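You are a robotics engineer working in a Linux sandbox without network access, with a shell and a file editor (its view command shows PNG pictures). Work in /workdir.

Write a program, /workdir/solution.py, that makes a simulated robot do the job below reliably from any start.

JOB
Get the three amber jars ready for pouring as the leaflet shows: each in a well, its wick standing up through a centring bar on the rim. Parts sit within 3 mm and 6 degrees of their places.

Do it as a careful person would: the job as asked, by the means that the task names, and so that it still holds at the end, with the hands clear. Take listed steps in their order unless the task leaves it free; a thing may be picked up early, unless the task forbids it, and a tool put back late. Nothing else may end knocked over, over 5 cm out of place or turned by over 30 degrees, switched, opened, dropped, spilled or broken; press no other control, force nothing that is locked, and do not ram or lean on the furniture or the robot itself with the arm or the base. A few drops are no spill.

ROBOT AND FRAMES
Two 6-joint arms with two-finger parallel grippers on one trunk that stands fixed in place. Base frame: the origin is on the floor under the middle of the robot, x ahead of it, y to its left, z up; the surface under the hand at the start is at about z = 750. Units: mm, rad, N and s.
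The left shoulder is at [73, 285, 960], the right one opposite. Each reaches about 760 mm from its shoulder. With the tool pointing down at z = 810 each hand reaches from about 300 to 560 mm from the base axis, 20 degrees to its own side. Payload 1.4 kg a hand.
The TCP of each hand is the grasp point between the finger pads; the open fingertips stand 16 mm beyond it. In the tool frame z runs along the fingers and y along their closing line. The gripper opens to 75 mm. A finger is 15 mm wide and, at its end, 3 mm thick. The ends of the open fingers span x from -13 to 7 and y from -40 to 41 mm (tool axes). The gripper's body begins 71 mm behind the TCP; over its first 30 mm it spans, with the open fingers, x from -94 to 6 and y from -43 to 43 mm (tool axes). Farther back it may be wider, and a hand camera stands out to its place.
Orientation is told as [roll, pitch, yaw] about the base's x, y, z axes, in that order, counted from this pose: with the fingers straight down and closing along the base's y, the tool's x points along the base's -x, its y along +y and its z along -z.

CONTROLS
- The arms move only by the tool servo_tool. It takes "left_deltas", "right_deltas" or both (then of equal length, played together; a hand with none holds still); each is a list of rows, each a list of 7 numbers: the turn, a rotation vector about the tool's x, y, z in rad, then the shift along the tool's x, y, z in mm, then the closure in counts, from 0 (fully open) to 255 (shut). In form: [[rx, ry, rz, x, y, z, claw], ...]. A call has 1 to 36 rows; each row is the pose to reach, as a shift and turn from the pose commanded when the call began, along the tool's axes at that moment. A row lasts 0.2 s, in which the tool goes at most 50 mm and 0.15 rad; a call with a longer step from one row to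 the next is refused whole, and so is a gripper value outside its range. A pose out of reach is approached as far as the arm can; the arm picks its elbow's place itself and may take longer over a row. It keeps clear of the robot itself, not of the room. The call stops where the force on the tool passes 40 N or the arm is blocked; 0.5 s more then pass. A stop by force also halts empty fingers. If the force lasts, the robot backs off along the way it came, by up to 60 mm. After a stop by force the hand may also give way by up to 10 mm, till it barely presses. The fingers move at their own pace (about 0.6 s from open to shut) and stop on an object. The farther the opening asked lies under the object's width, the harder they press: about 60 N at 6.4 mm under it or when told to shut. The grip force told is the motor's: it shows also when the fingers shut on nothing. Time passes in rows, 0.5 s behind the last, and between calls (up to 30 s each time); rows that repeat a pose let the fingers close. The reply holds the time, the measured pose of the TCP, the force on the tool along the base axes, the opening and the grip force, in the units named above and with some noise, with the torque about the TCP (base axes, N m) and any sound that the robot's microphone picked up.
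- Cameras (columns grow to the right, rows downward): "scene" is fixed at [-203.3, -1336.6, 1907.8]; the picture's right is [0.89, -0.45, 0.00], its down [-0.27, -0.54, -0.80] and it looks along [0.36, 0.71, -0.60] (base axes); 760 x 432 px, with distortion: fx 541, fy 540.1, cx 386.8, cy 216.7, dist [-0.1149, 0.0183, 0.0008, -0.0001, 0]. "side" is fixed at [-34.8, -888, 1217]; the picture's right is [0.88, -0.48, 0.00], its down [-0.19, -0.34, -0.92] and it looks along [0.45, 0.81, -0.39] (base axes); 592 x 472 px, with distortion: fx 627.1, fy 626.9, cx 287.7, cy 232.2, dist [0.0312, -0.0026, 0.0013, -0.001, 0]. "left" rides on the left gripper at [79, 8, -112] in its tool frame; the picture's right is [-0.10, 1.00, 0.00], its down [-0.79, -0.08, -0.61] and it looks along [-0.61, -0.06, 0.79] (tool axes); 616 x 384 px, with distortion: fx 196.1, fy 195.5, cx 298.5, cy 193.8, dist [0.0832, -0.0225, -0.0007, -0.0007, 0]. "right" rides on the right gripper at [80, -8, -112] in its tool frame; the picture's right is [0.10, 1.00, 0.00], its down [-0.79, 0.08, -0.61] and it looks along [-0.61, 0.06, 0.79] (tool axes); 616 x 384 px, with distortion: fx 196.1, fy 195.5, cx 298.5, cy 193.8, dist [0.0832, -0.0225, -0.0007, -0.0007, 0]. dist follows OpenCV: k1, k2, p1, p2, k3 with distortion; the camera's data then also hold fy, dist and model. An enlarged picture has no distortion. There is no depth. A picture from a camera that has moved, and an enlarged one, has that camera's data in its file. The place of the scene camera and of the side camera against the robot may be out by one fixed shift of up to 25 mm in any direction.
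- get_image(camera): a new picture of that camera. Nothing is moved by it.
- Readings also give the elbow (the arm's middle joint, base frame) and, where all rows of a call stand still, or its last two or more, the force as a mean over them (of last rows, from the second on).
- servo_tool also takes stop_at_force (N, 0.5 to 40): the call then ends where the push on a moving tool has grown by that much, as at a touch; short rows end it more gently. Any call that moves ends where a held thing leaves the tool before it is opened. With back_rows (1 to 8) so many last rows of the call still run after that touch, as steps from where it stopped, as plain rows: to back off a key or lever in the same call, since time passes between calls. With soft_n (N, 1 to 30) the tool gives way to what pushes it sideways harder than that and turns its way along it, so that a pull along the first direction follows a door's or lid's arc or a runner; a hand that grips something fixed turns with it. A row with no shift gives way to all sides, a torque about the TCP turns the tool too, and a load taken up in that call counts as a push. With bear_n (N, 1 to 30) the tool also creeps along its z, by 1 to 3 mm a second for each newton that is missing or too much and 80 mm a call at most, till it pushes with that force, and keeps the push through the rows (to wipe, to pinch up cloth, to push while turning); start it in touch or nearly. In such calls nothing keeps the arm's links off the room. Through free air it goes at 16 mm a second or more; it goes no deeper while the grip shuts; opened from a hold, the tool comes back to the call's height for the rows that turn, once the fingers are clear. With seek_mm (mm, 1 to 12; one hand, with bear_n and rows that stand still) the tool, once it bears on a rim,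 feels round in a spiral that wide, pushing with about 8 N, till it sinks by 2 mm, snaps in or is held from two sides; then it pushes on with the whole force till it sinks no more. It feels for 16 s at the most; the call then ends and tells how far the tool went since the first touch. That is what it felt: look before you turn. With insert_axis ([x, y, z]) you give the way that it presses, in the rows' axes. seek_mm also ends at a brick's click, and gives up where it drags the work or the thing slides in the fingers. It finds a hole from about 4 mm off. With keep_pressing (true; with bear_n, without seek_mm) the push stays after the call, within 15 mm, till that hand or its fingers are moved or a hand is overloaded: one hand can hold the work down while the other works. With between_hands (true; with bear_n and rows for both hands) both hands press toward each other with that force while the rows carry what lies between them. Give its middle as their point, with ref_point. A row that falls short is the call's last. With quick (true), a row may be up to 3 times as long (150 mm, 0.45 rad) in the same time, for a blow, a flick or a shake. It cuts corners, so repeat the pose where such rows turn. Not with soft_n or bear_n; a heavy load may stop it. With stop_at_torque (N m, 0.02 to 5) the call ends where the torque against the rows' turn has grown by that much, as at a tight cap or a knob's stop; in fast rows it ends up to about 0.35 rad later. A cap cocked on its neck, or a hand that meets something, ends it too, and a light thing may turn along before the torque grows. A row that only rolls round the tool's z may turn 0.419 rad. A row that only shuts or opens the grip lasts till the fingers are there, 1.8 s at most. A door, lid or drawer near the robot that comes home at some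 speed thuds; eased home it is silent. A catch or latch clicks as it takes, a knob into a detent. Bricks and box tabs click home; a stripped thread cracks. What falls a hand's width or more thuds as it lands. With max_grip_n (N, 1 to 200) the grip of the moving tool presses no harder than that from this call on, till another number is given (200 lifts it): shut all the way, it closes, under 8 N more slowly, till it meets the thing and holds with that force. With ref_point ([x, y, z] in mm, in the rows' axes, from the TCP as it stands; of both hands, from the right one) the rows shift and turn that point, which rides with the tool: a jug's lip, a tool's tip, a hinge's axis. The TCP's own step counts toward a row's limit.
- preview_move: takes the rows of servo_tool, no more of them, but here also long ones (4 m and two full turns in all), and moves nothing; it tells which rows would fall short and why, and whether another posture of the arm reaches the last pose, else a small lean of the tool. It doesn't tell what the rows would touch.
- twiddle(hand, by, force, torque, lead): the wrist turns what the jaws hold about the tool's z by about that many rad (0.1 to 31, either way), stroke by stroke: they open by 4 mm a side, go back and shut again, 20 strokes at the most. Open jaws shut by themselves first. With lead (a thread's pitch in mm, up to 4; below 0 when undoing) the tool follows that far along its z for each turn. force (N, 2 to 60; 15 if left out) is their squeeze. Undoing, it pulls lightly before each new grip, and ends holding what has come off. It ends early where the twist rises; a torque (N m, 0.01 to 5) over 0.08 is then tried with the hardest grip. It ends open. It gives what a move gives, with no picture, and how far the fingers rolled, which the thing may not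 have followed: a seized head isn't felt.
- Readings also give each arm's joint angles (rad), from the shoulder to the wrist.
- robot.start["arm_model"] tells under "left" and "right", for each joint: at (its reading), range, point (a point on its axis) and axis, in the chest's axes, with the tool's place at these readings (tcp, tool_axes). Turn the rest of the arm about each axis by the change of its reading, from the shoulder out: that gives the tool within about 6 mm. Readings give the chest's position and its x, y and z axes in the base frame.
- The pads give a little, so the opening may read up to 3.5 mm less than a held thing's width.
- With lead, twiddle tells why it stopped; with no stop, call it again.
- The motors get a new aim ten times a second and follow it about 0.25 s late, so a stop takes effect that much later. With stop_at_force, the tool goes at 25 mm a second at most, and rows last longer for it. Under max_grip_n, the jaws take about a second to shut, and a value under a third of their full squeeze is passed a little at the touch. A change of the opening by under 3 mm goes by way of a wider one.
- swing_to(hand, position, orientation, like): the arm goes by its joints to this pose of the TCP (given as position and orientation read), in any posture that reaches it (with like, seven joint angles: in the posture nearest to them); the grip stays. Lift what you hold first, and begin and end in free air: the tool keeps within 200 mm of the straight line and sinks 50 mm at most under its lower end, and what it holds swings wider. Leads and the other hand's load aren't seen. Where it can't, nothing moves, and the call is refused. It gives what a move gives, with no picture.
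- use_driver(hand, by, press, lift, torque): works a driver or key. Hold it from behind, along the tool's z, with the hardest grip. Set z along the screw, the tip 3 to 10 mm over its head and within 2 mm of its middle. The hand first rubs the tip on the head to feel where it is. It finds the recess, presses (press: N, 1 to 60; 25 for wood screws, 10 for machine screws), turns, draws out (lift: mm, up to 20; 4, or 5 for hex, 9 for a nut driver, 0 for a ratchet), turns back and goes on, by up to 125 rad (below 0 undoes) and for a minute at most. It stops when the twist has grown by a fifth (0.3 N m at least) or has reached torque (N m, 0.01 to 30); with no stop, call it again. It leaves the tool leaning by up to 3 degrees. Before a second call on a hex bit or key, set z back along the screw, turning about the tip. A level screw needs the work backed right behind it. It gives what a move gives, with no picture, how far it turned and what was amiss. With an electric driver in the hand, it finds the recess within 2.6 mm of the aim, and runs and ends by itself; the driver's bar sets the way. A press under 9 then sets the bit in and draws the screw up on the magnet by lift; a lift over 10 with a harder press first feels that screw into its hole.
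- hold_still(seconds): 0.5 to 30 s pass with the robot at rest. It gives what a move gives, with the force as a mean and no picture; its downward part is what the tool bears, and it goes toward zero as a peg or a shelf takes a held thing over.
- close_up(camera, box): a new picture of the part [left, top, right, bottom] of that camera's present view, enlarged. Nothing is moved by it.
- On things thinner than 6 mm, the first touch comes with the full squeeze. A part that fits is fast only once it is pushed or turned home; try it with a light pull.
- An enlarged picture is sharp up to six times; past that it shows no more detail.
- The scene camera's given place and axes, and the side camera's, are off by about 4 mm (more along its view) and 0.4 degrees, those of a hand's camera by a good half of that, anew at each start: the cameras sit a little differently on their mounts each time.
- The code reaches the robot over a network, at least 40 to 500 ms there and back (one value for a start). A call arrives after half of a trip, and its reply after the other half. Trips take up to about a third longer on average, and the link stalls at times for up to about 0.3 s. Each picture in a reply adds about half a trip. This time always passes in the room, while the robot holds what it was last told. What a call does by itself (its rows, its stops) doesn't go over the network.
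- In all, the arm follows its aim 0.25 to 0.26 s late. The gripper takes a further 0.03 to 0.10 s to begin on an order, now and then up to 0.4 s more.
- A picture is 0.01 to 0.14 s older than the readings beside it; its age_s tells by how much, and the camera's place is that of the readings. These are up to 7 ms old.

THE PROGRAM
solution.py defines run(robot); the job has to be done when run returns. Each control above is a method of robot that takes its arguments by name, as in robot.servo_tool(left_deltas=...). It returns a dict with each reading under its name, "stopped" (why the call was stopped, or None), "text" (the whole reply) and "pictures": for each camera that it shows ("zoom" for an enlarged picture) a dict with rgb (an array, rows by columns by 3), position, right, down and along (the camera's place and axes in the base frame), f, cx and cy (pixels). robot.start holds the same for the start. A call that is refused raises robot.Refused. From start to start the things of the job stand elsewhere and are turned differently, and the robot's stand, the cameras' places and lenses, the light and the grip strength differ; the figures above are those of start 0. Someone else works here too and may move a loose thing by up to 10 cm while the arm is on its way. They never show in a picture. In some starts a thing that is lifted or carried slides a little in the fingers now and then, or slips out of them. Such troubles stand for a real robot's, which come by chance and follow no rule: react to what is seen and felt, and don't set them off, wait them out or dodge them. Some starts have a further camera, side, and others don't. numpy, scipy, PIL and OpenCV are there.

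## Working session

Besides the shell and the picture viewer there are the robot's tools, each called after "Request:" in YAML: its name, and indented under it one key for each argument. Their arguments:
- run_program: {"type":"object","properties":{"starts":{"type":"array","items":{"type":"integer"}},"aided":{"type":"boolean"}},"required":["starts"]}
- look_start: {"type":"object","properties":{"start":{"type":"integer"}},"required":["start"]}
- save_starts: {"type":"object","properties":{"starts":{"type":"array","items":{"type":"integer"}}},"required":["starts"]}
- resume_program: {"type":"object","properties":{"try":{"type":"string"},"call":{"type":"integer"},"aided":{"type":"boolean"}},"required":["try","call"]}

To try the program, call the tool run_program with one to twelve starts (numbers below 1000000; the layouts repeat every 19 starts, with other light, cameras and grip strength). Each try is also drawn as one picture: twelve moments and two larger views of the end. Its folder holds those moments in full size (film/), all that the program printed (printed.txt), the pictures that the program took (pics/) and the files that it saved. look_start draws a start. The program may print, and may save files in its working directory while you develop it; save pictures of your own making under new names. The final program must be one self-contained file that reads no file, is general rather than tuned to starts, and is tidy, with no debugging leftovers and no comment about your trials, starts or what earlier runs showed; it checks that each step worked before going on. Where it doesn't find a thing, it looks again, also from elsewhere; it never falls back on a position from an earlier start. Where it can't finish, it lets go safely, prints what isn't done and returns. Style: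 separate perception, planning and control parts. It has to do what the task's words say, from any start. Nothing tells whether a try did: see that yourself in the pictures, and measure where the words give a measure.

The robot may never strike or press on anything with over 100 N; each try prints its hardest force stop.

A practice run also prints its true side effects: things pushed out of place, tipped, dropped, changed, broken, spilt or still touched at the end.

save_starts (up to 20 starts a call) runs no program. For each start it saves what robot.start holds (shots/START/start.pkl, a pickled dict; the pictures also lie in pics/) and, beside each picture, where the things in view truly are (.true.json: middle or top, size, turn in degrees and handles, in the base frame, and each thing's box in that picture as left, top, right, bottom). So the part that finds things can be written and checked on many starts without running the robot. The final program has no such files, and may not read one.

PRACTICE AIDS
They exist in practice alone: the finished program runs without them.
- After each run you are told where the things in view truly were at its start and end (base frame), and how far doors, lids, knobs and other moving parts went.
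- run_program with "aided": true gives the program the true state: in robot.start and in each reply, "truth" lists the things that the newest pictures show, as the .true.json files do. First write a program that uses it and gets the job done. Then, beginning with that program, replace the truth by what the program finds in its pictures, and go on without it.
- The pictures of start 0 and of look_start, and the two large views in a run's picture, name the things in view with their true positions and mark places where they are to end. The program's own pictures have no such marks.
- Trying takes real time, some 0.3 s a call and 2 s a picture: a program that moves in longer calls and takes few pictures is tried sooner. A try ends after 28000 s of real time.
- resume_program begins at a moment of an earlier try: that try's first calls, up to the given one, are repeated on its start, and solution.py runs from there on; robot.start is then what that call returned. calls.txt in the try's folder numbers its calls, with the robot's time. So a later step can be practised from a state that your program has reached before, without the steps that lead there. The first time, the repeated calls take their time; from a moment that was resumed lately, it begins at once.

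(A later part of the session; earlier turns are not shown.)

```bash
cd /workdir && cat src/f_world.py src/g_planner.py
```

```text
# ======================================================================================
# Perception: what is known of the table
# ======================================================================================

LOST, LOOSE, HELD, PLACED = "lost", "loose", "held", "placed"


class Thing(Frame):
    """A part; its slack tells how it may have moved if it is not seen where it was."""

    def __init__(self, belief, shape):
        super().__init__(belief, None, np.eye(4), np.zeros(6))
        self.shape, self.status = shape, LOST
        self.slack = np.zeros(6), np.eye(4)

    def rest(self, parent, local, deviations, slack):
        """Sets the thing down; deviations and slack are meant along the parent's axes."""
        pivot = invert(local) @ shift(*local[:3, 3])
        telling = np.r_[np.ones(5), np.sin(tilt(local)) if self.shape.is_round else 1]
        self.attach(parent, local, deviations * telling, pivot)
        self.status, self.slack = LOOSE, (slack * telling, pivot)

    def hold(self, hand, local, pad, deviations, slack):
        """Hands the thing over; deviations and slack are meant about the pad."""
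        pivot = invert(local) @ pad
        self.attach(hand, local, deviations, pivot)
        self.status, self.slack = HELD, (slack, pivot)

    def lose(self):
        """Gives the thing up; its last pose tells where to begin looking."""
        self.parent, self.local, self.status = None, self.pose, LOST

    def chain(self):
        """The thing and the things that it stands in."""
        return [self] + (self.parent.chain() if isinstance(self.parent, Thing) else [])

    def corners(self):
        return carry(self.pose, self.shape.corners())


class Seat:
    """A place for a thing, in the frame of a parent thing or, with none, on the table."""

    def __init__(self, parent, local):
        self.parent, self.local = parent, local

    @property
    def pose(self):
        return self.parent.pose @ self.local if self.parent else self.local

    def misfit(self, thing):
        """A thing's error as a share of the 3 mm and 6 degrees that are allowed."""
        errors = invert(self.pose @ thing.shape.spins()) @ thing.pose
        angles = (tilt(errors) if thing.shape.is_round
                  else Rotation.from_matrix(errors[:, :3, :3]).magnitude())
        return max(np.linalg.norm(errors[0, :3, 3]) / 3, angles.min() / (6 * DEG))


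class World:
    """The hands and the parts, kept up to date from readings and pictures."""

    FULL_SUPPORT, GOOD_SUPPORT, POOR_SUPPORT = 0.88, 0.6, 0.42
    JUST_FOUND = spreads(100.0, 0.1, 0.1, 8.0)
    PUSHED = spreads(7.0, 0.0, 0.0, 7.0)
    IN_POCKET = spreads(0.6, 0.2, 0.3, 0.0)
    JOLTED = spreads(1.5, 0.5, 3.0, 0.0)
    CLEAR_SIGHT, CLOSE_SIGHT = 480.0, 330.0

    def __init__(self, start):
        self.belief = Belief()
        self.hands = {side: Hand(self.belief, side, start) for side in SIDES}
        self.plate, self.stand = Thing(self.belief, PLATE), Thing(self.belief, STAND)
        self.jars, self.wicks, self.bars = ([Thing(self.belief, shape) for _ in PLATE.WELLS]
                                            for shape in (JAR, WICK, BAR))
        self.parts = {JAR: self.jars, WICK: self.wicks, BAR: self.bars}
        self.things = [self.plate, self.stand] + self.jars + self.bars + self.wicks
        self.bare_table = np.zeros(GRID.shape[:2], bool)
        self.anchored = set()

    def known(self):
        return [thing for thing in self.things
                if all(link.status != LOST for link in thing.chain())]

    def seats(self, shape):
        """The places that the leaflet gives to the things of a shape."""
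        if shape is JAR:
            return [Seat(self.plate, shift(x, 0, PLATE.WELL_FLOOR)) for x in PLATE.WELLS]
        across = shift(z=JAR.HEIGHT - BAR.ARCH) @ turn("z", np.pi / 2)
        return [Seat(jar, across if shape is BAR else shift(z=JAR.FLOOR))
                for jar in self.jars if jar.status == PLACED]

    @staticmethod
    def distance(points, things):
        """Distance from each point to the nearest of some things."""
        gaps = [thing.shape.distance(carry(invert(thing.pose), points)) for thing in things]
        return np.min(gaps + [np.full(points.shape[:-1], 1e3)], axis=0)

    def view(self, side, picture):
        view, hand = View(side, picture), self.hands[side]
        for block in Fingers(hand.opening).blocks():
            view.cover(carry(invert(hand.camera.local), block))
        return view

    def calibrate(self, view):
        """Learns where a camera sits from where it sees its own fingers."""
        hand = self.hands[view.camera]
        fit = self._fit(view, hand, Fingers(hand.opening))
        if fit and fit.support > self.GOOD_SUPPORT:
            self.belief.absorb(hand, hand.camera, fit.step, fit.covariance)

    def track(self, view, thing):
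        """Refines a thing's pose: True if it is seen, False if plainly not there, else None."""
        fit = self._fit(view, thing, thing.shape)
        if fit and fit.support < self.FULL_SUPPORT:
            unmoved = self.belief.covariance.copy()
            thing.loosen(*thing.slack)
            moved = self._fit(view, thing, thing.shape)
            if moved and moved.support > max(fit.support, self.GOOD_SUPPORT) + 0.1:
                fit = moved
            else:
                self.belief.covariance = unmoved
        if fit and fit.support > self.GOOD_SUPPORT:
            self.belief.absorb(thing, self.hands[view.camera].camera, fit.step, fit.covariance)
            return True
        return False if fit and fit.support < self.POOR_SUPPORT else None

    def watch(self, view):
        """Tracks everything that is close to the camera, and tells for each whether it is seen."""
        return {thing: self.track(view, thing) if self._range(view, thing) < self.CLOSE_SIGHT else None
                for thing in self.known()}

    def explore(self, view):
        """Follows what is on the table, drops what has gone and seeks what is lost.

        A camera's pose is too vague for this until it has seen the plate once.
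        """
        if view.camera not in self.anchored:
            lost = self.plate.status == LOST
            if not (self._seek(view, [self.plate]) if lost else self.track(view, self.plate)):
                return
            self.anchored.add(view.camera)
        for thing in self.known():
            gone = thing.parent is None and self.track(view, thing) is False
            if gone and self._range(view, thing) < self.CLEAR_SIGHT:
                thing.lose()
        for group in ([self.plate], [self.stand], self.jars, self.bars):
            self._seek(view, group)
        self.bare_table |= Finder(view, self.hands[view.camera].camera.pose).bare_table()

    def stock_stand(self):
        """Expects a wick in each pocket of the stand, until a closer look tells otherwise."""
        for wick, x in zip(self.wicks, STAND.POCKETS):
            wick.rest(self.stand, shift(x, 0, STAND.POCKET_FLOOR), self.IN_POCKET, self.JOLTED)

    def _range(self, view, thing):
        return self.distance(self.hands[view.camera].camera.pose[None, :3, 3], [thing])[0]

    def _seek(self, view, group):
        """Looks on the table for the lost ones among like things; True if none is left lost."""
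        shape = group[0].shape
        lost = [thing for thing in group if thing.status == LOST]
        finder = Finder(view, self.hands[view.camera].camera.pose)
        for rest in shape.rests:
            for pose in finder.find(shape.colour, rest) if lost else []:
                if lost and self._confirm(view, lost[-1], pose):
                    lost.pop()
        return not lost

    def _confirm(self, view, thing, pose):
        """Tries a pose on the table for a lost thing, and keeps it if the picture bears it out."""
        middle = carry(pose, thing.shape.corners()).mean(axis=0, keepdims=True)
        if any(box_distance(carry(invert(other.pose), middle), other.shape.size) < 3
               for other in self.known()):
            return False
        former = thing.pose
        poses = pose @ thing.shape.spins()
        thing.rest(None, poses[np.argmax(poses[:, :3, 0] @ former[:3, 0])], self.JUST_FOUND, self.PUSHED)
        if not self.track(view, thing):
            thing.local, thing.status = former, LOST
        return thing.status != LOST

    def _fit(self, view, frame, shape):
        camera = self.hands[view.camera].camera
        eye = camera.pose
        others = [thing for thing in self.known() if thing is not frame
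                  and apart(thing.pose, frame.pose) < 130 + (thing.shape.size[0] + shape.size[0]) / 2]

        def hidden(points):
            rays = points[:, None] - unit(points)[:, None] * np.arange(4, 150, 4.0)[:, None]
            return (self.distance(carry(eye, rays), others) < 1.2).any(axis=1)

        covariance = self.belief.relation(frame, camera)[1]
        return EdgeFitter(view, shape, invert(eye) @ frame.pose, covariance, hidden).fit()
# ======================================================================================
# Planning: hands, grasps and routes
# ======================================================================================

Grip = namedtuple("Grip", "height width opening force")
Pick = namedtuple("Pick", "cost side grasp opening")
Obstacle = namedtuple("Obstacle", "shape pose")

GRIPS = {JAR: Grip(46.0, 52.0, 75.0, 35.0),
         WICK: Grip(70.0, 2.5, 30.0, 60.0),
         BAR: Grip(18.0, 22.0, 44.0, 200.0)}
PAD = shift(-3.0, 0.0, 3.0)
WIDEST_OPENING = 75.0
IMPOSSIBLE = 1000.0
PARKING = {"left": (-5, 240, 240, 0), "right": (-22, 240, 240, 0)}
OUTLOOKS = [(35, 260, 250, 12), (30, 390, 240, 25), (-3, 390, 240, 25)]


def posture(hand, inward, reach, height, lean):
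    """Joint angles that hold a hand out from its shoulder; the angles given are in degrees."""
    kinematics = hand.kinematics
    return kinematics.inverse(shift(*kinematics.base[:2], TABLE_Z + height)
                              @ turn("z", kinematics.sign * inward * DEG) @ shift(x=reach)
                              @ turn("y", -lean * DEG) @ FINGERS_DOWN)


class Room:
    """Measures how near an arm, taken as a set of balls (x, y, z, radius), comes to anything."""

    FINGER = np.array([[4, 1.5, 15, 1.5], [-2, 1.5, 15, 1.5], [3, 2.5, 3, 3], [-11, 2.5, 3, 3],
                       [2, 4, -11, 4], [-12, 4, -11, 4], [-24, 4, -11, 4], [-1, 8, -28, 7],
                       [-18, 8, -28, 8], [-36, 8, -28, 8], [-5, 12, -48, 12], [-32, 12, -48, 12],
                       [-58, 12, -48, 12], [-84, 12, -62, 12]])
    BODY = np.array([[x, y, -82, 20] for x in (-10, -44, -78) for y in (-35, 0, 35)]
                    + [[-44, 0, -115, 32], [-44, 0, -155, 34], [40, 0, -130, 10],
                       [88, -6, -123, 17], [88, 6, -123, 17]])
    WRIST = np.array([[0, 0, 0, 45], [-68, 0, 74, 40]])
    FOREARM = np.array([[0, 0, z, 45] for z in (0, 85, 170)])
    TRUNK = (270.0, 800.0, 900.0)
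    OWN_SPACE = (400.0, 480.0)
    BACKDROP_LEAN = 18 * DEG
    EMPTY_HEIGHT, BERTH = 125.0, 20.0

    def __init__(self, world, side, foreseen=()):
        self.world, self.hand = world, world.hands[side]
        self.things = [thing for thing in world.known() if thing.chain()[-1].status != HELD]
        self.things += foreseen
        other = next(hand for hand in world.hands.values() if hand is not self.hand)
        centres, radii = self.balls(other, posture(other, *PARKING[other.side]), WIDEST_OPENING)
        self.other_arm = centres[radii > 15], radii[radii > 15] + 25
        self.past_table = self._past_table()

    def _past_table(self):
        """How far each cell lies beyond the open table, where the leaflet and the walls are."""
        floor = np.dstack([GRID, np.full(GRID.shape[:2], TABLE_Z)])
        free = (self.world.bare_table | (self.world.distance(floor, self.things) < 25)
                | np.all(np.abs(GRID) < self.OWN_SPACE, axis=-1))
        free = cv2.morphologyEx(free.astype(np.uint8), cv2.MORPH_CLOSE, disc(45))
        return CELL * (cv2.distanceTransform(1 - free, cv2.DIST_L2, 5)
                       - cv2.distanceTransform(free, cv2.DIST_L2, 5))

    def balls(self, hand, joints, opening):
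        finger = self.FINGER + [0, opening / 2, 0, 0]
        groups = self.FOREARM, self.WRIST, np.vstack([finger, finger * [1, -1, 1, 1], self.BODY])
        centres = [carry(link, group[:, :3]) for link, group in zip(hand.links_at(joints), groups)]
        return np.concatenate(centres, axis=-2), np.concatenate([group[:, 3] for group in groups])

    def gaps(self, points):
        """Distance from the parts, the table and the robot's own body."""
        centres, radii = self.other_arm
        arm = np.min(np.linalg.norm(points[..., None, :] - centres, axis=-1) - radii, axis=-1)
        return np.min([self.world.distance(points, self.things), points[..., 2] - TABLE_Z + 3,
                       box_distance(points, self.TRUNK), arm], axis=0)

    def backdrop_gaps(self, points):
        """Distance from whatever may rise, leaning back, where no open table was seen."""
        cells = np.clip((points[..., :2] - GRID[0, 0]) / CELL, 0, np.array(GRID.shape[1::-1]) - 1)
        past = self.past_table[cells[..., 1].astype(int), cells[..., 0].astype(int)]
        return (points[..., 2] - TABLE_Z) * np.tan(self.BACKDROP_LEAN) - past

    def strain(self, tools, opening, rise):
        """The cost of coming straight down to each of some tool poses."""
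        joints = np.array([self.hand.joints_for(shift(z=z) @ tools) for z in (0, rise / 3, rise)])
        margin = self.hand.kinematics.margin(joints).min(axis=0)
        reached = margin > 0.03
        cost = np.full(margin.shape, IMPOSSIBLE)
        joints = joints[:, reached]
        centres, radii = self.balls(self.hand, joints, opening)
        wanted = np.minimum(2 + 0.6 * radii, 15)
        crowding = np.max(wanted / np.maximum(self.gaps(centres) - radii, 0.1), axis=0)
        backdrop = np.min(self.backdrop_gaps(centres) - radii, axis=(0, 2))
        cost[reached] = (np.linalg.norm(crowding, 4, axis=1) + 6 * ramp(backdrop, 30, -40) ** 2
                         + IMPOSSIBLE * (crowding.max(axis=1) > 2) + 0.06 / margin[reached]
                         + (joints[0, :, 4] - np.pi / 2) ** 2 + 0.4 * joints[0, :, 5] ** 2)
        return cost

    def route(self, target, load):
        """Joint waypoints to a target that pass over everything, but no higher than needed."""
        tools = self.hand.links_at(np.linspace(self.hand.joints, target, 40))[2]
        heights = tools[:, 2, 3]
        lowest = heights[[0, -1]].min() if load else max(TABLE_Z + self.EMPTY_HEIGHT, heights.min())
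        levels = lowest + np.arange(0, 200, 8.0)
        paths = self.hand.joints_for(shift(z=levels[:, None] - heights) @ tools)
        paths = np.clip(paths, Kinematics.LOWEST, Kinematics.HIGHEST)
        centres, radii = self.balls(self.hand, paths, self.hand.opening)
        gaps = np.minimum(self.gaps(centres), self.backdrop_gaps(centres) + 30) - radii
        if load:
            outline = carry(self.hand.links_at(paths)[2] @ load.local, load.shape.hull())
            gaps = np.dstack([gaps, self.gaps(outline)])
        costs = levels[:, None] + 40 * np.maximum(self.BERTH - gaps.min(axis=2), 0)
        needed = levels[costs.argmin(axis=0)]
        ramps = needed - 1.5 * np.maximum(apart(tools[:, None], tools) - 15, 0)
        chosen = np.searchsorted(levels, ramps.max(axis=1) - 1)
        return [*paths[chosen, np.arange(len(tools))][::3], target]


class Planner:
    """Chooses what goes where, by which hand and with which grasp."""

    LEANS = np.arange(-65, 66, 5) * DEG
    LEAN_COSTS = 2 * (LEANS - 17 * DEG) ** 2
    SKEWS = np.array([0, 15, -15, 30, -30, 45, -45]) * DEG
    PICK_RISE, PLACE_RISE = 50.0, 80.0
    DETOUR = 10.0

    def __init__(self, world, foreseen=()):
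        self.world = world
        self.rooms = {side: Room(world, side, foreseen) for side in SIDES}

    def later(self):
        """A planner for the time when the jars and their wicks stand in the plate."""
        return Planner(self.world, [Obstacle(shape, seat.pose @ shift(z=z))
                                    for seat in self.world.seats(JAR)
                                    for shape, z in ((JAR, 0), (WICK, JAR.FLOOR))])

    def grasps(self, shape):
        """Tool poses in a shape's frame, one for each lean."""
        return shift(z=GRIPS[shape].height) @ turn("y", -self.LEANS) @ FINGERS_DOWN @ invert(PAD)

    def picks(self, shape, pose):
        """The best way to take a part, for each hand and lean. A bar taken askew swings square."""
        picks = []
        for side, room in self.rooms.items():
            best = [Pick(IMPOSSIBLE, side, None, 0.0)] * len(self.LEANS)
            for skew in self.SKEWS[:1] if shape.is_round else self.SKEWS:
                opening = GRIPS[shape].opening + 25 * abs(skew)
                grasps = shape.spins()[:, None] @ turn("z", skew) @ self.grasps(shape)
                costs = room.strain(pose @ grasps, opening, self.PICK_RISE) + 2.5 * abs(skew)
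                for lean, spin in enumerate(costs.argmin(axis=0)):
                    cost = costs[spin, lean] + self.LEAN_COSTS[lean]
                    if cost < best[lean].cost:
                        best[lean] = Pick(cost, side, grasps[spin, lean], opening)
            picks += best
        return picks

    def best_pick(self, thing):
        return min(self.picks(thing.shape, thing.pose), key=lambda pick: pick.cost)

    def hemmed_in(self, thing):
        """Whether a thing will be much harder to take once the plate is full."""
        return self.later().best_pick(thing).cost > self.best_pick(thing).cost + 2.5

    def place_costs(self, shape, goal):
        """The cost of setting a part down at a goal, for each hand and lean."""
        tools = goal @ shape.spins()[:, None] @ self.grasps(shape)
        opening = GRIPS[shape].width + 4
        return np.concatenate([room.strain(tools, opening, self.PLACE_RISE).min(axis=0)
                               for room in self.rooms.values()])

    def assign(self, things, seats):
        """The next thing to move, its seat and the Pick; None if none is in reach."""
        picks = [self.picks(thing.shape, thing.pose) for thing in things]
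        places = np.minimum([self.place_costs(things[0].shape, seat.pose) for seat in seats],
                            self.DETOUR)
        costs = np.array([[pick.cost for pick in row] for row in picks])[:, None] + places
        pairs = zip(*linear_sum_assignment(costs.min(axis=2)))
        thing, seat = min(pairs, key=lambda pair: costs[pair].min())
        pick = picks[thing][costs[thing, seat].argmin()]
        return (things[thing], seats[seat], pick) if pick.cost < IMPOSSIBLE else None

    def place(self, thing, goal):
        """The best spin of a goal for a held thing, or None if the hand cannot get it there."""
        spins = thing.shape.spins()
        costs = self.rooms[thing.parent.side].strain(goal @ spins @ invert(thing.local),
                                                     GRIPS[thing.shape].width + 4, self.PLACE_RISE)
        return spins[costs.argmin()] if costs.min() < IMPOSSIBLE else None

    def stopover(self, thing, goal):
        """A free spot for a held thing, from which some hand can take it on to its goal."""
        room = self.rooms[thing.parent.side]
        bare = cv2.erode(self.world.bare_table.astype(np.uint8), disc(50))[::13, ::13] > 0
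        spots = shift(*GRID[::13, ::13][bare].T, TABLE_Z)
        spots = spots[self.world.distance(spots[:, :3, 3], room.things) > 55]
        spots = (spots[:, None] @ turn("z", np.arange(0, 360, 20) * DEG)).reshape(-1, 4, 4)
        costs = room.strain(spots @ invert(thing.local), WIDEST_OPENING, self.PLACE_RISE)
        costs += apart(spots, goal) / 200
        planner = self.later() if thing.shape is BAR else self
        onward = planner.place_costs(thing.shape, goal)
        for index in np.argsort(costs)[:45:3]:
            picks = planner.picks(thing.shape, spots[index])
            if costs[index] + np.min([pick.cost for pick in picks] + onward) < self.DETOUR:
                return spots[index]
        return spots[costs.argmin()] if np.any(costs < IMPOSSIBLE) else None

    def vantages(self, side, point, distance):
        """Postures that point a hand at a point from well separated directions, the best first."""
        yaws, leans = (np.ravel(grid) * DEG for grid in np.mgrid[-120:121:15, -20:61:10])
        tools = (shift(*point) @ turn("z", yaws) @ turn("y", -leans) @ shift(z=distance)
                 @ FINGERS_DOWN)
        costs = self.rooms[side].strain(tools, WIDEST_OPENING, 0.0) + 2 * leans ** 2
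        postures = []
        while costs.min() < self.DETOUR:
            postures.append(self.world.hands[side].joints_for(tools[costs.argmin()]))
            costs[np.abs(yaws - yaws[costs.argmin()]) < 50 * DEG] = IMPOSSIBLE
        return postures
```

```bash
cd /workdir && cat src/h_arm.py src/i_handler.py src/j_job.py; cat dev/hook.py
```

```text
# ======================================================================================
# Control: one arm with its gripper and camera
# ======================================================================================


class Trouble(Exception):
    """A step has not worked out."""


class Arm:
    """Drives a soft arm, whose joints stick until the command is a dead band away from them."""

    DEAD_BAND = np.array([4.7, 14.0, 9.0, 8.0, 7.3, 7.3]) * 1e-3
    DRAG = np.array([3.3, 12.0, 6.0, 4.0, 6.5, 4.5]) * 1e-3
    STIFFNESS = np.array([80.0, 80.0, 80.0, 10.0, 10.0, 10.0]) * 1e3
    ROCKING = np.repeat(np.linspace(1.4, 0.4, 10) * (-1) ** np.arange(1, 11), 2)
    MOST_ROWS = 36

    def __init__(self, robot, world, side):
        self.robot, self.world, self.side = robot, world, side
        self.hand = world.hands[side]
        self.forward = self.hand.kinematics.forward
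        self.command = self.hand.joints
        self.command_known = False
        self.claw = 0.0

    @property
    def load(self):
        return next((thing for thing in self.world.known() if thing.parent is self.hand), None)

    def swing(self, joints):
        """Goes through free air to an absolute pose, which makes the command known."""
        tool = self.forward(joints)
        angles = Rotation.from_matrix((tool @ FINGERS_DOWN)[:3, :3]).as_euler("xyz")
        reply = self.robot.swing_to(hand=self.side, position=tool[:3, 3].tolist(),
                                    orientation=angles.tolist(),
                                    like=np.insert(joints, 2, 0.0).tolist())
        self.command_known = True
        self._take_in(reply, joints)

    def travel(self, waypoints):
        """Passes through joint waypoints, more slowly with a load."""
        corners = np.array([self.hand.joints, *waypoints])
        fine = np.vstack([*np.linspace(corners[:-1], corners[1:], 6, False, axis=1), corners[-1:]])
        self._follow(self._paced(fine, 14.0 if self.load else 24.0))

    def slide(self, tool, pace=6.0):
        """Moves the true tool in a straight line; pace is the most mm in a row."""
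        self._follow(self._paced(self._line(tool), pace))

    def settle(self, tool, tolerance):
        """Moves there and rocks the command ever less, which leaves the joints on their marks."""
        trim = np.zeros(6)
        for _ in range(4):
            path = self._paced(self._line(tool), 12.0)
            self._follow(path + trim, self.ROCKING)
            if apart(self.hand.pose, tool) < tolerance:
                break
            trim += 0.4 * (path[-1] - self.hand.joints)

    def open(self, opening):
        self.claw = float(np.clip(255 * (1 - opening / WIDEST_OPENING), 0, 255))
        if abs(opening - self.hand.opening) > 1.5:
            self._play([self.command] * 2)

    def shut(self, force):
        self.claw = 255.0
        self._play([self.command] * 4, max_grip_n=force)

    def look(self, box=None):
        if box is None:
            picture = self.robot.get_image(camera=self.side)["pictures"][self.side]
        else:
            picture = self.robot.close_up(camera=self.side, box=box)["pictures"]["zoom"]
        return self.world.view(self.side, picture)

    def look_at(self, points):
        """A close-up that takes in some points of the base frame."""
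        lens = self.robot.start["pictures"][self.side]
        whole = np.array(np.shape(lens["rgb"])[1::-1])
        seen = carry(invert(self.hand.camera.pose), points)
        pixels = lens["f"] * seen[:, :2] / np.maximum(seen[:, 2:], 1) + [lens["cx"], lens["cy"]]
        low, high = np.clip([pixels.min(axis=0) - 8, pixels.max(axis=0) + 8], 0, whole)
        size = whole * np.clip(np.max((high - low) / whole), 0.36, 0.6)
        corner = np.clip((low + high - size) / 2, 0, whole - size)
        return self.look([int(value) for value in (*corner, *(corner + size))])

    def _line(self, tool):
        start = self.hand.links_at(self.hand.joints)[2]
        step = to_step(invert(start) @ tool)
        return self.hand.joints_for(start @ [to_pose(part) for part in np.linspace(0, step, 9)])

    def _paced(self, path, pace):
        """One posture on a path for each row, so that the move starts and ends gently."""
        tools = self.forward(path)
        steps = np.array([to_step(step) for step in invert(tools[:-1]) @ tools[1:]])
        lengths = np.max(np.linalg.norm(steps.reshape(-1, 2, 3), axis=2) * [1, 200], axis=1)
        covered = np.r_[0, np.cumsum(lengths + 1e-6)]
        time = np.linspace(0, 1, 2 + int(1.25 * covered[-1] / pace))[1:]
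        marks = covered[-1] * (time + 3 * time ** 2 - 2 * time ** 3) / 2
        return np.transpose([np.interp(marks, covered, angles) for angles in path.T])

    def _sag(self, joints):
        """How far each joint yields to the weight of the load."""
        heights = self.forward(joints + np.vstack([np.zeros(6), 1e-4 * np.eye(6)]))[:, 2, 3]
        weight = self.load.shape.weight if self.load else 0.0
        return weight * (heights[0] - heights[1:]) / 1e-4 / self.STIFFNESS

    def _follow(self, path, rocking=()):
        """Runs the command ahead of a path by the drag of each joint that has to move."""
        commands, sense, turning_point = [], np.zeros(6), self.hand.joints
        for joints in path:
            way = joints - turning_point
            moving = (np.abs(way) > 0.001) | (sense * way > 0)
            sense = np.where(moving, np.sign(way), sense)
            turning_point = np.where(moving, joints, turning_point)
            commands.append(joints + sense * self.DRAG)
        commands += commands[-1:] * 2 + [path[-1] + k * self.DEAD_BAND for k in (*rocking, 0)]
        self._play([command - self._sag(command) for command in commands])

    def _play(self, commands, **options):
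        for first in range(0, len(commands), self.MOST_ROWS):
            batch = commands[first:first + self.MOST_ROWS]
            steps = map(to_step, invert(self.forward(self.command)) @ self.forward(batch))
            rows = [[*step[3:].tolist(), *step[:3].tolist(), self.claw] for step in steps]
            reply = self.robot.servo_tool(**{self.side + "_deltas": rows}, **options)
            self._take_in(reply, batch[-1])

    def _take_in(self, reply, command):
        self.hand.feel(reply)
        self.command = command
        if reply["stopped"] or "short by" in reply["text"]:
            self.command, self.command_known = self.hand.joints, False
            raise Trouble(f"the {self.side} arm stopped: {reply['stopped'] or 'out of reach'}")
# ======================================================================================
# Control: picking and placing
# ======================================================================================

# Heights over the goal for the look, the aim and the release; level tolerance; opening to let go.
Landing = namedtuple("Landing", "hover gate release tolerance opening")
LANDINGS = {JAR: Landing(35.0, 18.0, -2.0, 2.2, 70.0),
            WICK: Landing(75.0, 7.0, 0.3, 1.6, 30.0),
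            BAR: Landing(80.0, 40.0, -0.5, 2.0, 30.0)}


class Handler:
    """Picks and places with one arm, checking each step with its camera and its readings."""

    GRASP_ERROR = np.array([0.7, 0.3, 0.7, 0.5 * DEG, 1.5 * DEG, 0.7 * DEG])
    SLIP = np.array([3.0, 0.5, 3.0, 1.5 * DEG, 9.0 * DEG, 2.0 * DEG])
    RELEASE_ERROR = spreads(1.5, 0.3, 0.3, 1.5)
    MISPLACED = spreads(4.0, 4.0, 5.0, 5.0)
    PICK_GATE, FREE_AIR = 6.0, 85.0

    def __init__(self, robot, world, side):
        self.world, self.side = world, side
        self.arm = Arm(robot, world, side)
        self.hand = world.hands[side]

    def go(self, joints):
        if np.abs(self.hand.joints - joints).max() > 0.03:
            self.arm.travel(Room(self.world, self.side).route(joints, self.arm.load))

    def pick(self, thing, pick):
        self.arm.open(pick.opening)
        self.go(self.hand.joints_for(shift(z=Planner.PICK_RISE) @ thing.pose @ pick.grasp))
        self._look_round()
        self._expect(thing, self._watch(thing.corners()))

        def aim():
            return shift(z=self.PICK_GATE) @ thing.pose @ pick.grasp

        self.arm.slide(shift(z=Planner.PICK_RISE / 2) @ aim())
        self.arm.slide(aim())
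        self._expect(thing, self._align(aim, thing, 2.0))
        self.arm.slide(thing.pose @ pick.grasp, pace=3.0)
        self.arm.shut(GRIPS[thing.shape].force)
        if not self._holds(thing):
            self.arm.open(pick.opening)
            raise Trouble(f"the fingers have missed the {thing.shape.name}")
        rise = 28.0 if thing.parent in (None, self.world.stand) else LANDINGS[thing.shape].hover
        thing.hold(self.hand, self._squared(thing), PAD, self.GRASP_ERROR, self.SLIP)
        self.arm.slide(shift(z=rise) @ self.hand.pose)
        self._check_load(thing, thing.corners())

    def place(self, thing, seat, spin):
        """Sets the held thing down in a seat and looks how it has come to rest."""
        landing = LANDINGS[thing.shape]

        def over(height):
            return shift(z=height) @ seat.pose @ spin @ invert(thing.local)

        def gate():
            return shift(*self._wick_offset(thing, seat)) @ over(landing.gate)

        self.go(self.hand.joints_for(over(landing.hover)))
        self._look_round()
        both = np.vstack([thing.corners(), carry(seat.pose, thing.shape.corners())])
        self._check_seat(seat, self._check_load(thing, both))
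        self.arm.slide(shift(z=landing.hover - landing.gate - 10) @ gate())
        for _ in range(3):
            self.arm.settle(gate(), 0.6 * landing.tolerance)
            self._align(gate, thing, 0.75 * landing.tolerance)
            self.arm.slide(over(landing.release), pace=3.0)
            self._check_load(thing, thing.corners())
            height = (thing.pose - seat.pose)[2, 3]
            if apart(thing.pose, seat.pose) < landing.tolerance and height < landing.tolerance:
                break
        self.arm.open(landing.opening)
        thing.rest(seat.parent, seat.local, self.RELEASE_ERROR, self.MISPLACED)
        self.arm.slide(shift(z=Planner.PICK_RISE) @ self.hand.pose)
        self._expect(thing, self._watch(thing.corners()))

    def recover(self):
        """After a mishap, rises into free air and takes up the command of the arm again."""
        thing = self.arm.load
        if thing and not self._holds(thing):
            thing.lose()
        floor = thing.corners()[:, 2].min() if thing else self.hand.pose[2, 3] - 40
        rise = TABLE_Z + self.FREE_AIR - floor
        if rise > 5:
            self.arm.slide(shift(z=rise) @ self.hand.pose, pace=10.0)
        if not self.arm.command_known:
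            self.arm.swing(self.hand.joints)

    def _look_round(self):
        planned = [(thing, thing.pose) for thing in self.world.known()]
        self.world.explore(self.arm.look())
        for thing, pose in planned:
            if thing.status == LOST or apart(thing.pose, pose) > 20:
                raise Trouble(f"the {thing.shape.name} has been moved")

    @staticmethod
    def _expect(thing, seen):
        if not seen.get(thing):
            thing.lose()
            raise Trouble(f"the {thing.shape.name} is not seen where it should be")

    def _check_seat(self, seat, seen):
        """A bar may only come down on a wick that still stands in the middle of its jar."""
        for wick in self.world.wicks:
            if wick.status == PLACED and wick.parent is seat.parent:
                self._expect(wick, seen)
                if Seat(wick.parent, shift(z=JAR.FLOOR)).misfit(wick) > 1.2:
                    wick.status = LOOSE
                    raise Trouble("a wick no longer stands in the middle of its jar")

    def _watch(self, points):
        return self.world.watch(self.arm.look_at(points))

    def _align(self, aim, thing, tolerance):
        """Settles on an aim that each new picture refines; tells what the last picture showed."""
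        seen = self._watch(thing.corners())
        for leeway in (1.0, 1.3, 1.6):
            if apart(aim(), self.hand.pose) < leeway * tolerance:
                break
            self.arm.settle(aim(), tolerance)
            seen = self._watch(thing.corners())
        return seen

    def _holds(self, thing):
        width = GRIPS[thing.shape].width
        return max(width - 4.0, 0.5) < self.hand.opening < width + 3.0

    def _check_load(self, thing, points):
        if not self._holds(thing):
            raise Trouble(f"the {thing.shape.name} has left the fingers")
        return self._watch(points)

    def _squared(self, thing):
        """A thing's pose in the hand once the fingers have centred it and turned it square."""
        point = shift(z=GRIPS[thing.shape].height)
        pose = invert(self.hand.pose) @ thing.pose @ point
        axis = unit(pose[:3, 2] * [1, 0, 1])
        pose[:3] = np.c_[np.cross(Y, axis), Y, axis, pose[:3, 3] * [1, 0, 1]]
        return pose @ invert(point)

    def _wick_offset(self, thing, seat):
        """How far from a bar's seat the tip of the wick is that has to pass through the bar."""
        for wick in self.world.wicks if thing.shape is BAR else []:
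            if wick.status == PLACED and wick.parent is seat.parent:
                return (wick.pose @ shift(z=WICK.HEIGHT) - seat.pose)[:2, 3]
        return np.zeros(2)
# ======================================================================================
# Control: the job
# ======================================================================================


class Job:
    """Always does the next thing that the state of the table calls for."""

    MOST_STEPS = 45
    MOST_SEARCHES = 2

    def __init__(self, robot):
        self.mishaps = (Trouble, robot.Refused)
        self.world = World(robot.start)
        self.handlers = {side: Handler(robot, self.world, side) for side in SIDES}
        self.active = self.handlers["left"]
        self.landings = Counter()
        self.vain_searches = 0
        self.surveyed = False

    def run(self):
        steady = True
        for _ in range(self.MOST_STEPS):
            try:
                if not steady:
                    self.active.recover()
                steady = True
                if not self._step() and self._inspect():
                    break
            except self.mishaps as mishap:
                print(f"Taking stock again: {mishap}.")
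                steady = False
        self._finish()

    def _step(self):
        """Moves one part or looks for what is lost; False if nothing more can be done."""
        world = self.world
        if not self.surveyed:
            self._survey()
        if self.active.arm.load:
            self._deliver(self.active.arm.load)
            return True
        if len(world.known()) < len(world.things) and self.vain_searches < self.MOST_SEARCHES:
            self.vain_searches = 0 if self._search() else self.vain_searches + 1
            return True
        if world.plate.status == LOST:
            return False
        planner = Planner(world)
        for bar in world.bars:
            if self._is_in_the_way(bar, planner):
                self._take_turn((pick := planner.best_pick(bar)).side).pick(bar, pick)
                self._set_aside(bar)
                return True
        for shape, parts in world.parts.items():
            seats = self._open_seats(shape)
            loose = [part for part in parts if part.status == LOOSE and part in world.known()]
            for part, seat in product(loose, seats):
                if apart(part.pose, seat.pose) < 2 * JAR.RADIUS:
                    loose = [part]
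            if seats and loose and (choice := planner.assign(loose, seats)):
                part, seat, pick = choice
                self._take_turn(pick.side).pick(part, pick)
                self._deliver(part, seat)
                return True
        return False

    def _is_filled(self, seat, shape):
        return any(part.status == PLACED and apart(part.pose, seat.pose) < JAR.RADIUS
                   for part in self.world.parts[shape])

    def _open_seats(self, shape):
        return [seat for seat in self.world.seats(shape) if not self._is_filled(seat, shape)
                and (shape is not BAR or self._is_filled(seat, WICK))]

    def _is_in_the_way(self, bar, planner):
        """Whether a bar covers a jar that lacks its wick, or lies where jars will hem it in."""
        if bar.status == LOST:
            return False
        if not self.world.seats(WICK):
            return planner.hemmed_in(bar)
        return (any(bar.parent is seat.parent for seat in self._open_seats(WICK))
                and planner.best_pick(bar).cost < IMPOSSIBLE)

    def _deliver(self, part, seat=None):
        """Brings a held part to a seat or, if that cannot be done now, to a spot on the table."""
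        seats = [seat] if seat else self._open_seats(part.shape)
        planner = Planner(self.world)
        for seat in sorted(seats, key=lambda seat: apart(seat.pose, part.pose)):
            spin = planner.place(part, seat.pose)
            if spin is not None and self.world.plate.status != LOST:
                self.active.place(part, seat, spin)
                self.landings[part] += 1
                if seat.misfit(part) < 0.65 + 0.1 * self.landings[part]:
                    part.status = PLACED
                return
        self._set_aside(part, seat)

    def _set_aside(self, part, seat=None):
        above_plate = self.world.plate.pose @ shift(z=JAR.HEIGHT) @ turn("z", np.pi / 2)
        spot = Planner(self.world).stopover(part, seat.pose if seat else above_plate)
        if spot is None:
            raise Trouble(f"there is no room to set the {part.shape.name} down")
        self.active.place(part, Seat(None, spot), np.eye(4))

    def _take_turn(self, side):
        """Parks the arm that has been working, if it is the other one's turn."""
        if side != self.active.side:
            self._park()
            self.active = self.handlers[side]
        return self.active

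    def _park(self):
        self.active.go(posture(self.active.hand, *PARKING[self.active.side]))

    def _survey(self):
        for side in reversed(SIDES):
            self.handlers[side].arm.swing(posture(self.world.hands[side], *PARKING[side]))
        for side, self.active in self.handlers.items():
            arm = self.active.arm
            self.world.calibrate(arm.look([150, 100, 450, 287]))
            for outlook in OUTLOOKS + [PARKING[side]]:
                arm.travel([posture(arm.hand, *outlook)])
                self.world.explore(arm.look())
        self.world.stock_stand()
        self.surveyed = True

    def _search(self):
        """Looks where the lost things were last, then all over; True once all are found."""
        world, planner = self.world, Planner(self.world)
        lost = [thing for thing in world.things if thing.status == LOST]
        for side in sorted(SIDES, key=lambda side: side != self.active.side):
            near = [joints for thing in lost
                    for joints in planner.vantages(side, [*thing.pose[:2, 3], TABLE_Z], 150.0)[:2]]
            far = [posture(world.hands[side], *outlook) for outlook in OUTLOOKS + [PARKING[side]]]
            for joints in near + far:
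                self._take_turn(side).go(joints)
                self.active.arm.open(WIDEST_OPENING)
                world.explore(self.active.arm.look())
                if len(world.known()) == len(world.things):
                    return True
        return False

    def _inspect(self):
        """Looks at the placed parts once more; False if any of them needs doing again."""
        world, arm = self.world, self.active.arm
        doubted = [part for part in world.known() if part.status == PLACED]
        middle = (world.plate.pose @ shift(z=JAR.HEIGHT))[:3, 3]
        for joints in Planner(world).vantages(arm.side, middle, 110.0)[:3]:
            if doubted:
                self.active.go(joints)
                arm.open(WIDEST_OPENING)
                seen = world.watch(arm.look_at(np.vstack([part.corners() for part in doubted])))
                doubted = [part for part in doubted if not seen[part]
                           or min(seat.misfit(part) for seat in world.seats(part.shape)) > 1]
        for part in doubted:
            part.status = LOOSE
        return not doubted

    def _finish(self):
        for _ in range(3):
            try:
                self.active.recover()
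                if self.active.arm.load:
                    self._set_aside(self.active.arm.load)
                self._park()
                break
            except self.mishaps as mishap:
                print(f"While clearing the hands: {mishap}.")
        for shape, parts in self.world.parts.items():
            missing = sum(part.status != PLACED for part in parts)
            print(f"Not done: {missing} of the {shape.name}s not in place." if missing
                  else f"All {shape.name}s are in place.")


def run(robot):
    Job(robot).run()
# ---- debugging hooks (development only) ----
import pickle,traceback,os,time
np.set_printoptions(suppress=True,linewidth=200,precision=1)
_N={'amber votive jar':JAR,'cooling plate':PLATE,'teal centring bar':BAR,'wick stand':STAND,'waxed votive wick':WICK}
class _D: snaps=[];wall={};txt=[];calls=[];truth=[];t=0;npic=0;im=None;world=None;fits=[];out='.';line=''
def _log(*a):
    _flush();_D.txt.append('%3d %5.0f '%(len(_D.calls),_D.t)+' '.join(str(x) for x in a))
def _flush():
    if _D.line: _D.txt.append('%3d       '%len(_D.calls)+_D.line);_D.line=''
    if _D.im is not None: cv2.imwrite(_D.out+'/ov%03d.jpg'%_D.npic,_D.im[...,::-1],[1,92]);_D.im=None
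def _v(a): return '('+','.join('%.1f'%x for x in a)+')'
class _Rec:
    def __init__(s,r): s.r=r;s.start=r.start;s.Refused=r.Refused
    def __getattr__(s,n):
        def f(**k):
            _flush()
            t0=time.time()
            try: r=getattr(s.r,n)(**k);_D.wall[n]=round(_D.wall.get(n,0)+time.time()-t0,1)
            except s.Refused as e: _D.calls.append((n,k,str(e)));_log('REFUSED',n,e);raise
            q=dict(r)
            if q.get('pictures'): q['pictures']={c:dict(p,rgb=cv2.imencode('.png',np.asarray(p['rgb']))[1]) for c,p in q['pictures'].items()};_D.truth=r.get('truth',[])
            _D.calls.append((n,k,q));_D.t=r.get('t',_D.t)
            ex=[l for l in r['text'].split('\n') if not l.startswith(('t:','left_','right_','chest','left joints','right joints','taken','stops so far')) and 'times; it has' not in l]
            if ex or r['stopped']: _log('REPLY',n,r['stopped'],ex)
            return r
        return f
def _name(t): return t.shape.name.split()[-1]+(str([x for x in _D.world.things if x.shape is t.shape].index(t)) if t.shape in(JAR,WICK,BAR) else '')
def _truth(t):
    c=t.corners().mean(0);T=[u for u in _D.truth if _N.get(u['name']) is t.shape and 'centre' in u]
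    if not T: return ''
    u=min(T,key=lambda u:np.linalg.norm(c-u['centre']));return 'est%s true%s tilt %s z%s yaw %s'%(_v(c),u['centre'],u.get('tilt'),u.get('foot_top_z'),u.get('yaw'))
def _snap(w,side):
    F=w.belief.frames
    return pickle.dumps(dict(call=len(_D.calls),side=side,cov=w.belief.covariance,bare=np.packbits(w.bare_table),anchored=w.anchored,frames=[dict({k:v for k,v in vars(f).items() if k not in('belief','parent','shape','camera','kinematics')},parent=F.index(f.parent) if getattr(f,'parent',None) else None) for f in F]))
def _wrap(cls,name):
    def deco(g):
        f=getattr(cls,name);setattr(cls,name,lambda *a,**k:g(f,*a,**k))
    return deco
@_wrap(World,'view')
def _(f,w,side,p):
    _D.snaps.append(_snap(w,side));v=f(w,side,p);_flush();_D.world=w;_D.npic+=1;_D.im=np.clip(v.rgb,0,255).astype(np.uint8);_D.line='  pic%d f%d'%(_D.npic,v.focal);return v
@_wrap(EdgeFitter,'fit')
def _(f,s):
    r=f(s);_D.fits.append((s,r));return r
@_wrap(World,'track')
def _(f,w,v,t):
    _D.fits=[];h=w.hands[v.camera];before=invert(h.pose)@t.pose;r=f(w,v,t);F=[(s,x) for s,x in _D.fits if x]
    if F:
        s,x=max(F,key=lambda a:a[1].support);d=np.linalg.norm((invert(h.pose)@t.pose-before)[:3,3])
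        _D.line+=' %s%s:%s'%(_name(t),{True:'',False:'!',None:'?'}[r],'/'.join('%d'%(100*x.support) for _,x in F))+('~%.1f'%d if d>1 else '')
        if _D.im is not None:
            for u in s._contour(x.step)[1]: cv2.circle(_D.im,(round(u[0]),round(u[1])),0,{True:(255,0,255),False:(255,0,0),None:(255,255,0)}[r],-1)
    return r
for _n in('settle','slide'):
    @_wrap(Arm,_n)
    def _(f,a,tool,*x,_n=_n,**k):
        d0=(tool-a.hand.pose)[:3,3];f(a,tool,*x,**k);_log('   ',_n,_v(d0),'miss',_v((a.hand.pose-tool)[:3,3]),'q',(1e3*(a.hand.joints-a.hand.joints_for(tool))).round().astype(int))
@_wrap(Arm,'shut')
def _(f,a,*x): f(a,*x);_log('    shut',a.hand.opening)
@_wrap(Handler,'pick')
def _(f,h,t,p):
    _log('PICK',_name(t),h.side,_v(t.pose[:3,3]),'tilt %.0f'%(tilt(t.pose)/DEG),'cost %.1f lean %.0f'%(p.cost,180-tilt(p.grasp)/DEG),'q',h.hand.joints_for(t.pose@p.grasp),'open %.0f'%p.opening)
    r=f(h,t,p);_log('  held',_v(to_step(p.grasp@t.local)[:3]),_truth(t));return r
@_wrap(Handler,'place')
def _(f,h,t,seat,*a):
    par,loc=seat.parent,seat.local;_log('PLACE',_name(t),'on',_name(par) if par else 'table',_v(loc[:3,3]));r=f(h,t,seat,*a)
    _log('  PLACED',_name(t),'%.2f'%seat.misfit(t),_v(to_step(invert(loc)@t.local)*[1,1,1,57,57,57]),_truth(t));return r
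for _n in('_search','_inspect','_finish'):
    @_wrap(Job,_n)
    def _(f,j,_n=_n):
        _log('JOB',_n,[_name(t) for t in j.world.things if t.status==LOST]);r=f(j);_log('JOB',_n,'->',r,' '.join('%s:%.1f'%(_name(t),min(s.misfit(t) for s in j.world.seats(t.shape))) for t in j.world.things[2:] if _n=='_inspect' and j.world.seats(t.shape)));return r
@_wrap(Trouble,'__init__')
def _(f,e,*a): f(e,*a);_log('TROUBLE',*a)
_run=run
def run(robot):
    t0=time.process_time()
    try: _run(_Rec(robot))
    except BaseException: _log('CRASH',traceback.format_exc());print(traceback.format_exc()[-600:])
    finally:
        _log('END cpu %.0f pictures %d'%(time.process_time()-t0,_D.npic),_D.wall);open(_D.out+'/log.txt','w').write('\n'.join(_D.txt)+'\n')
        if _D.out=='.': pickle.dump((robot.start,_D.calls,_D.snaps),open('log.pkl','wb'))
```

```bash
cd /workdir; ls runs | tail -12; grep -n -E "PICK|PLACE|TROUBLE|REFUSED|REPLY|JOB|END" runs/012_start25/log.txt | cut -c1-230 | sed -n '10,50p'
```

```text
009_start18
010_start0
011_start10
011_start2
012_start0
012_start20
012_start22
012_start25
012_start27
012_start31
012_start32
012_start35
81: 94   240 PICK wick0 right (489.6,-251.9,756.0) tilt 0 cost 0.7 lean 20 q [ 0.1  0.6  1.7  0.5  1.6 -0.1] open 30
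92:105   262 PLACE wick0 on jar0 (0.0,0.0,7.0)
104:119   301   PLACED wick0 0.30 (0.9,-0.3,-0.0,0.0,0.0,0.0) est(469.1,-136.3,810.7) true[464.0, -139.0, 810.0] tilt 0 z[769.0, 852.0] yaw -88.0
105:119   301 PICK wick1 right (549.2,-251.7,756.1) tilt 0 cost 0.7 lean 25 q [ 0.1  0.7  1.5  0.5  1.5 -0.1] open 30
116:129   320 PLACE wick1 on jar1 (0.0,0.0,7.0)
118:131   328 TROUBLE the wick stand has been moved
119:131   328 PLACE wick1 on jar1 (0.0,0.0,7.0)
123:138   362 REPLY servo_tool stopped in row 28 (right hand): the arm was blocked; the commanded pose is now the measured one ['stops so far: 1', 'stopped in row 28 (right hand): the arm was blocked; the commanded pose is now the
124:138   362 TROUBLE the right arm stopped: stopped in row 28 (right hand): the arm was blocked; the commanded pose is now the measured one
125:139   365 REPLY servo_tool None ['stops so far: 1']
127:140   366 REPLY swing_to None ['stops so far: 1']
128:140   366 PLACE wick1 on jar1 (0.0,0.0,7.0)
129:141   369 REPLY servo_tool None ['stops so far: 1']
132:144   375 REPLY servo_tool None ['stops so far: 1']
134:145   382 REPLY servo_tool None ['stops so far: 1']
135:146   389 REPLY servo_tool None ['stops so far: 1']
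136:147   396 REPLY servo_tool None ['stops so far: 1']
137:148   404 REPLY servo_tool stopped in row 30 (right hand): the arm was blocked; the commanded pose is now the measured one ['stops so far: 2', 'stopped in row 30 (right hand): the arm was blocked; the commanded pose is now the
138:148   404 TROUBLE the right arm stopped: stopped in row 30 (right hand): the arm was blocked; the commanded pose is now the measured one
139:149   405 REPLY servo_tool None ['stops so far: 2']
141:150   406 REPLY swing_to None ['stops so far: 2']
142:150   406 PLACE wick1 on jar1 (0.0,0.0,7.0)
143:151   410 REPLY servo_tool None ['stops so far: 2']
146:154   415 REPLY servo_tool None ['stops so far: 2']
148:155   422 REPLY servo_tool None ['stops so far: 2']
149:156   429 REPLY servo_tool None ['stops so far: 2']
150:157   436 REPLY servo_tool None ['stops so far: 2']
151:158   443 REPLY servo_tool stopped in row 30 (right hand): the arm was blocked; the commanded pose is now the measured one ['stops so far: 3', 'stopped in row 30 (right hand): the arm was blocked; the commanded pose is now the
152:158   443 TROUBLE the right arm stopped: stopped in row 30 (right hand): the arm was blocked; the commanded pose is now the measured one
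153:159   445 REPLY servo_tool None ['stops so far: 3']
155:160   446 REPLY swing_to None ['stops so far: 3']
156:160   446 PLACE wick1 on jar1 (0.0,0.0,7.0)
157:161   449 REPLY servo_tool None ['stops so far: 3']
160:164   455 REPLY servo_tool None ['stops so far: 3']
162:165   462 REPLY servo_tool None ['stops so far: 3']
163:166   469 REPLY servo_tool None ['stops so far: 3']
164:167   476 REPLY servo_tool stopped in row 30 (right hand): the arm was blocked; the commanded pose is now the measured one ['stops so far: 4', 'stopped in row 30 (right hand): the arm was blocked; the commanded pose is now the
165:167   476 TROUBLE the right arm stopped: stopped in row 30 (right hand): the arm was blocked; the commanded pose is now the measured one
166:168   478 REPLY servo_tool None ['stops so far: 4']
168:169   479 REPLY swing_to None ['stops so far: 4']
169:169   479 PLACE wick1 on jar1 (0.0,0.0,7.0)
```

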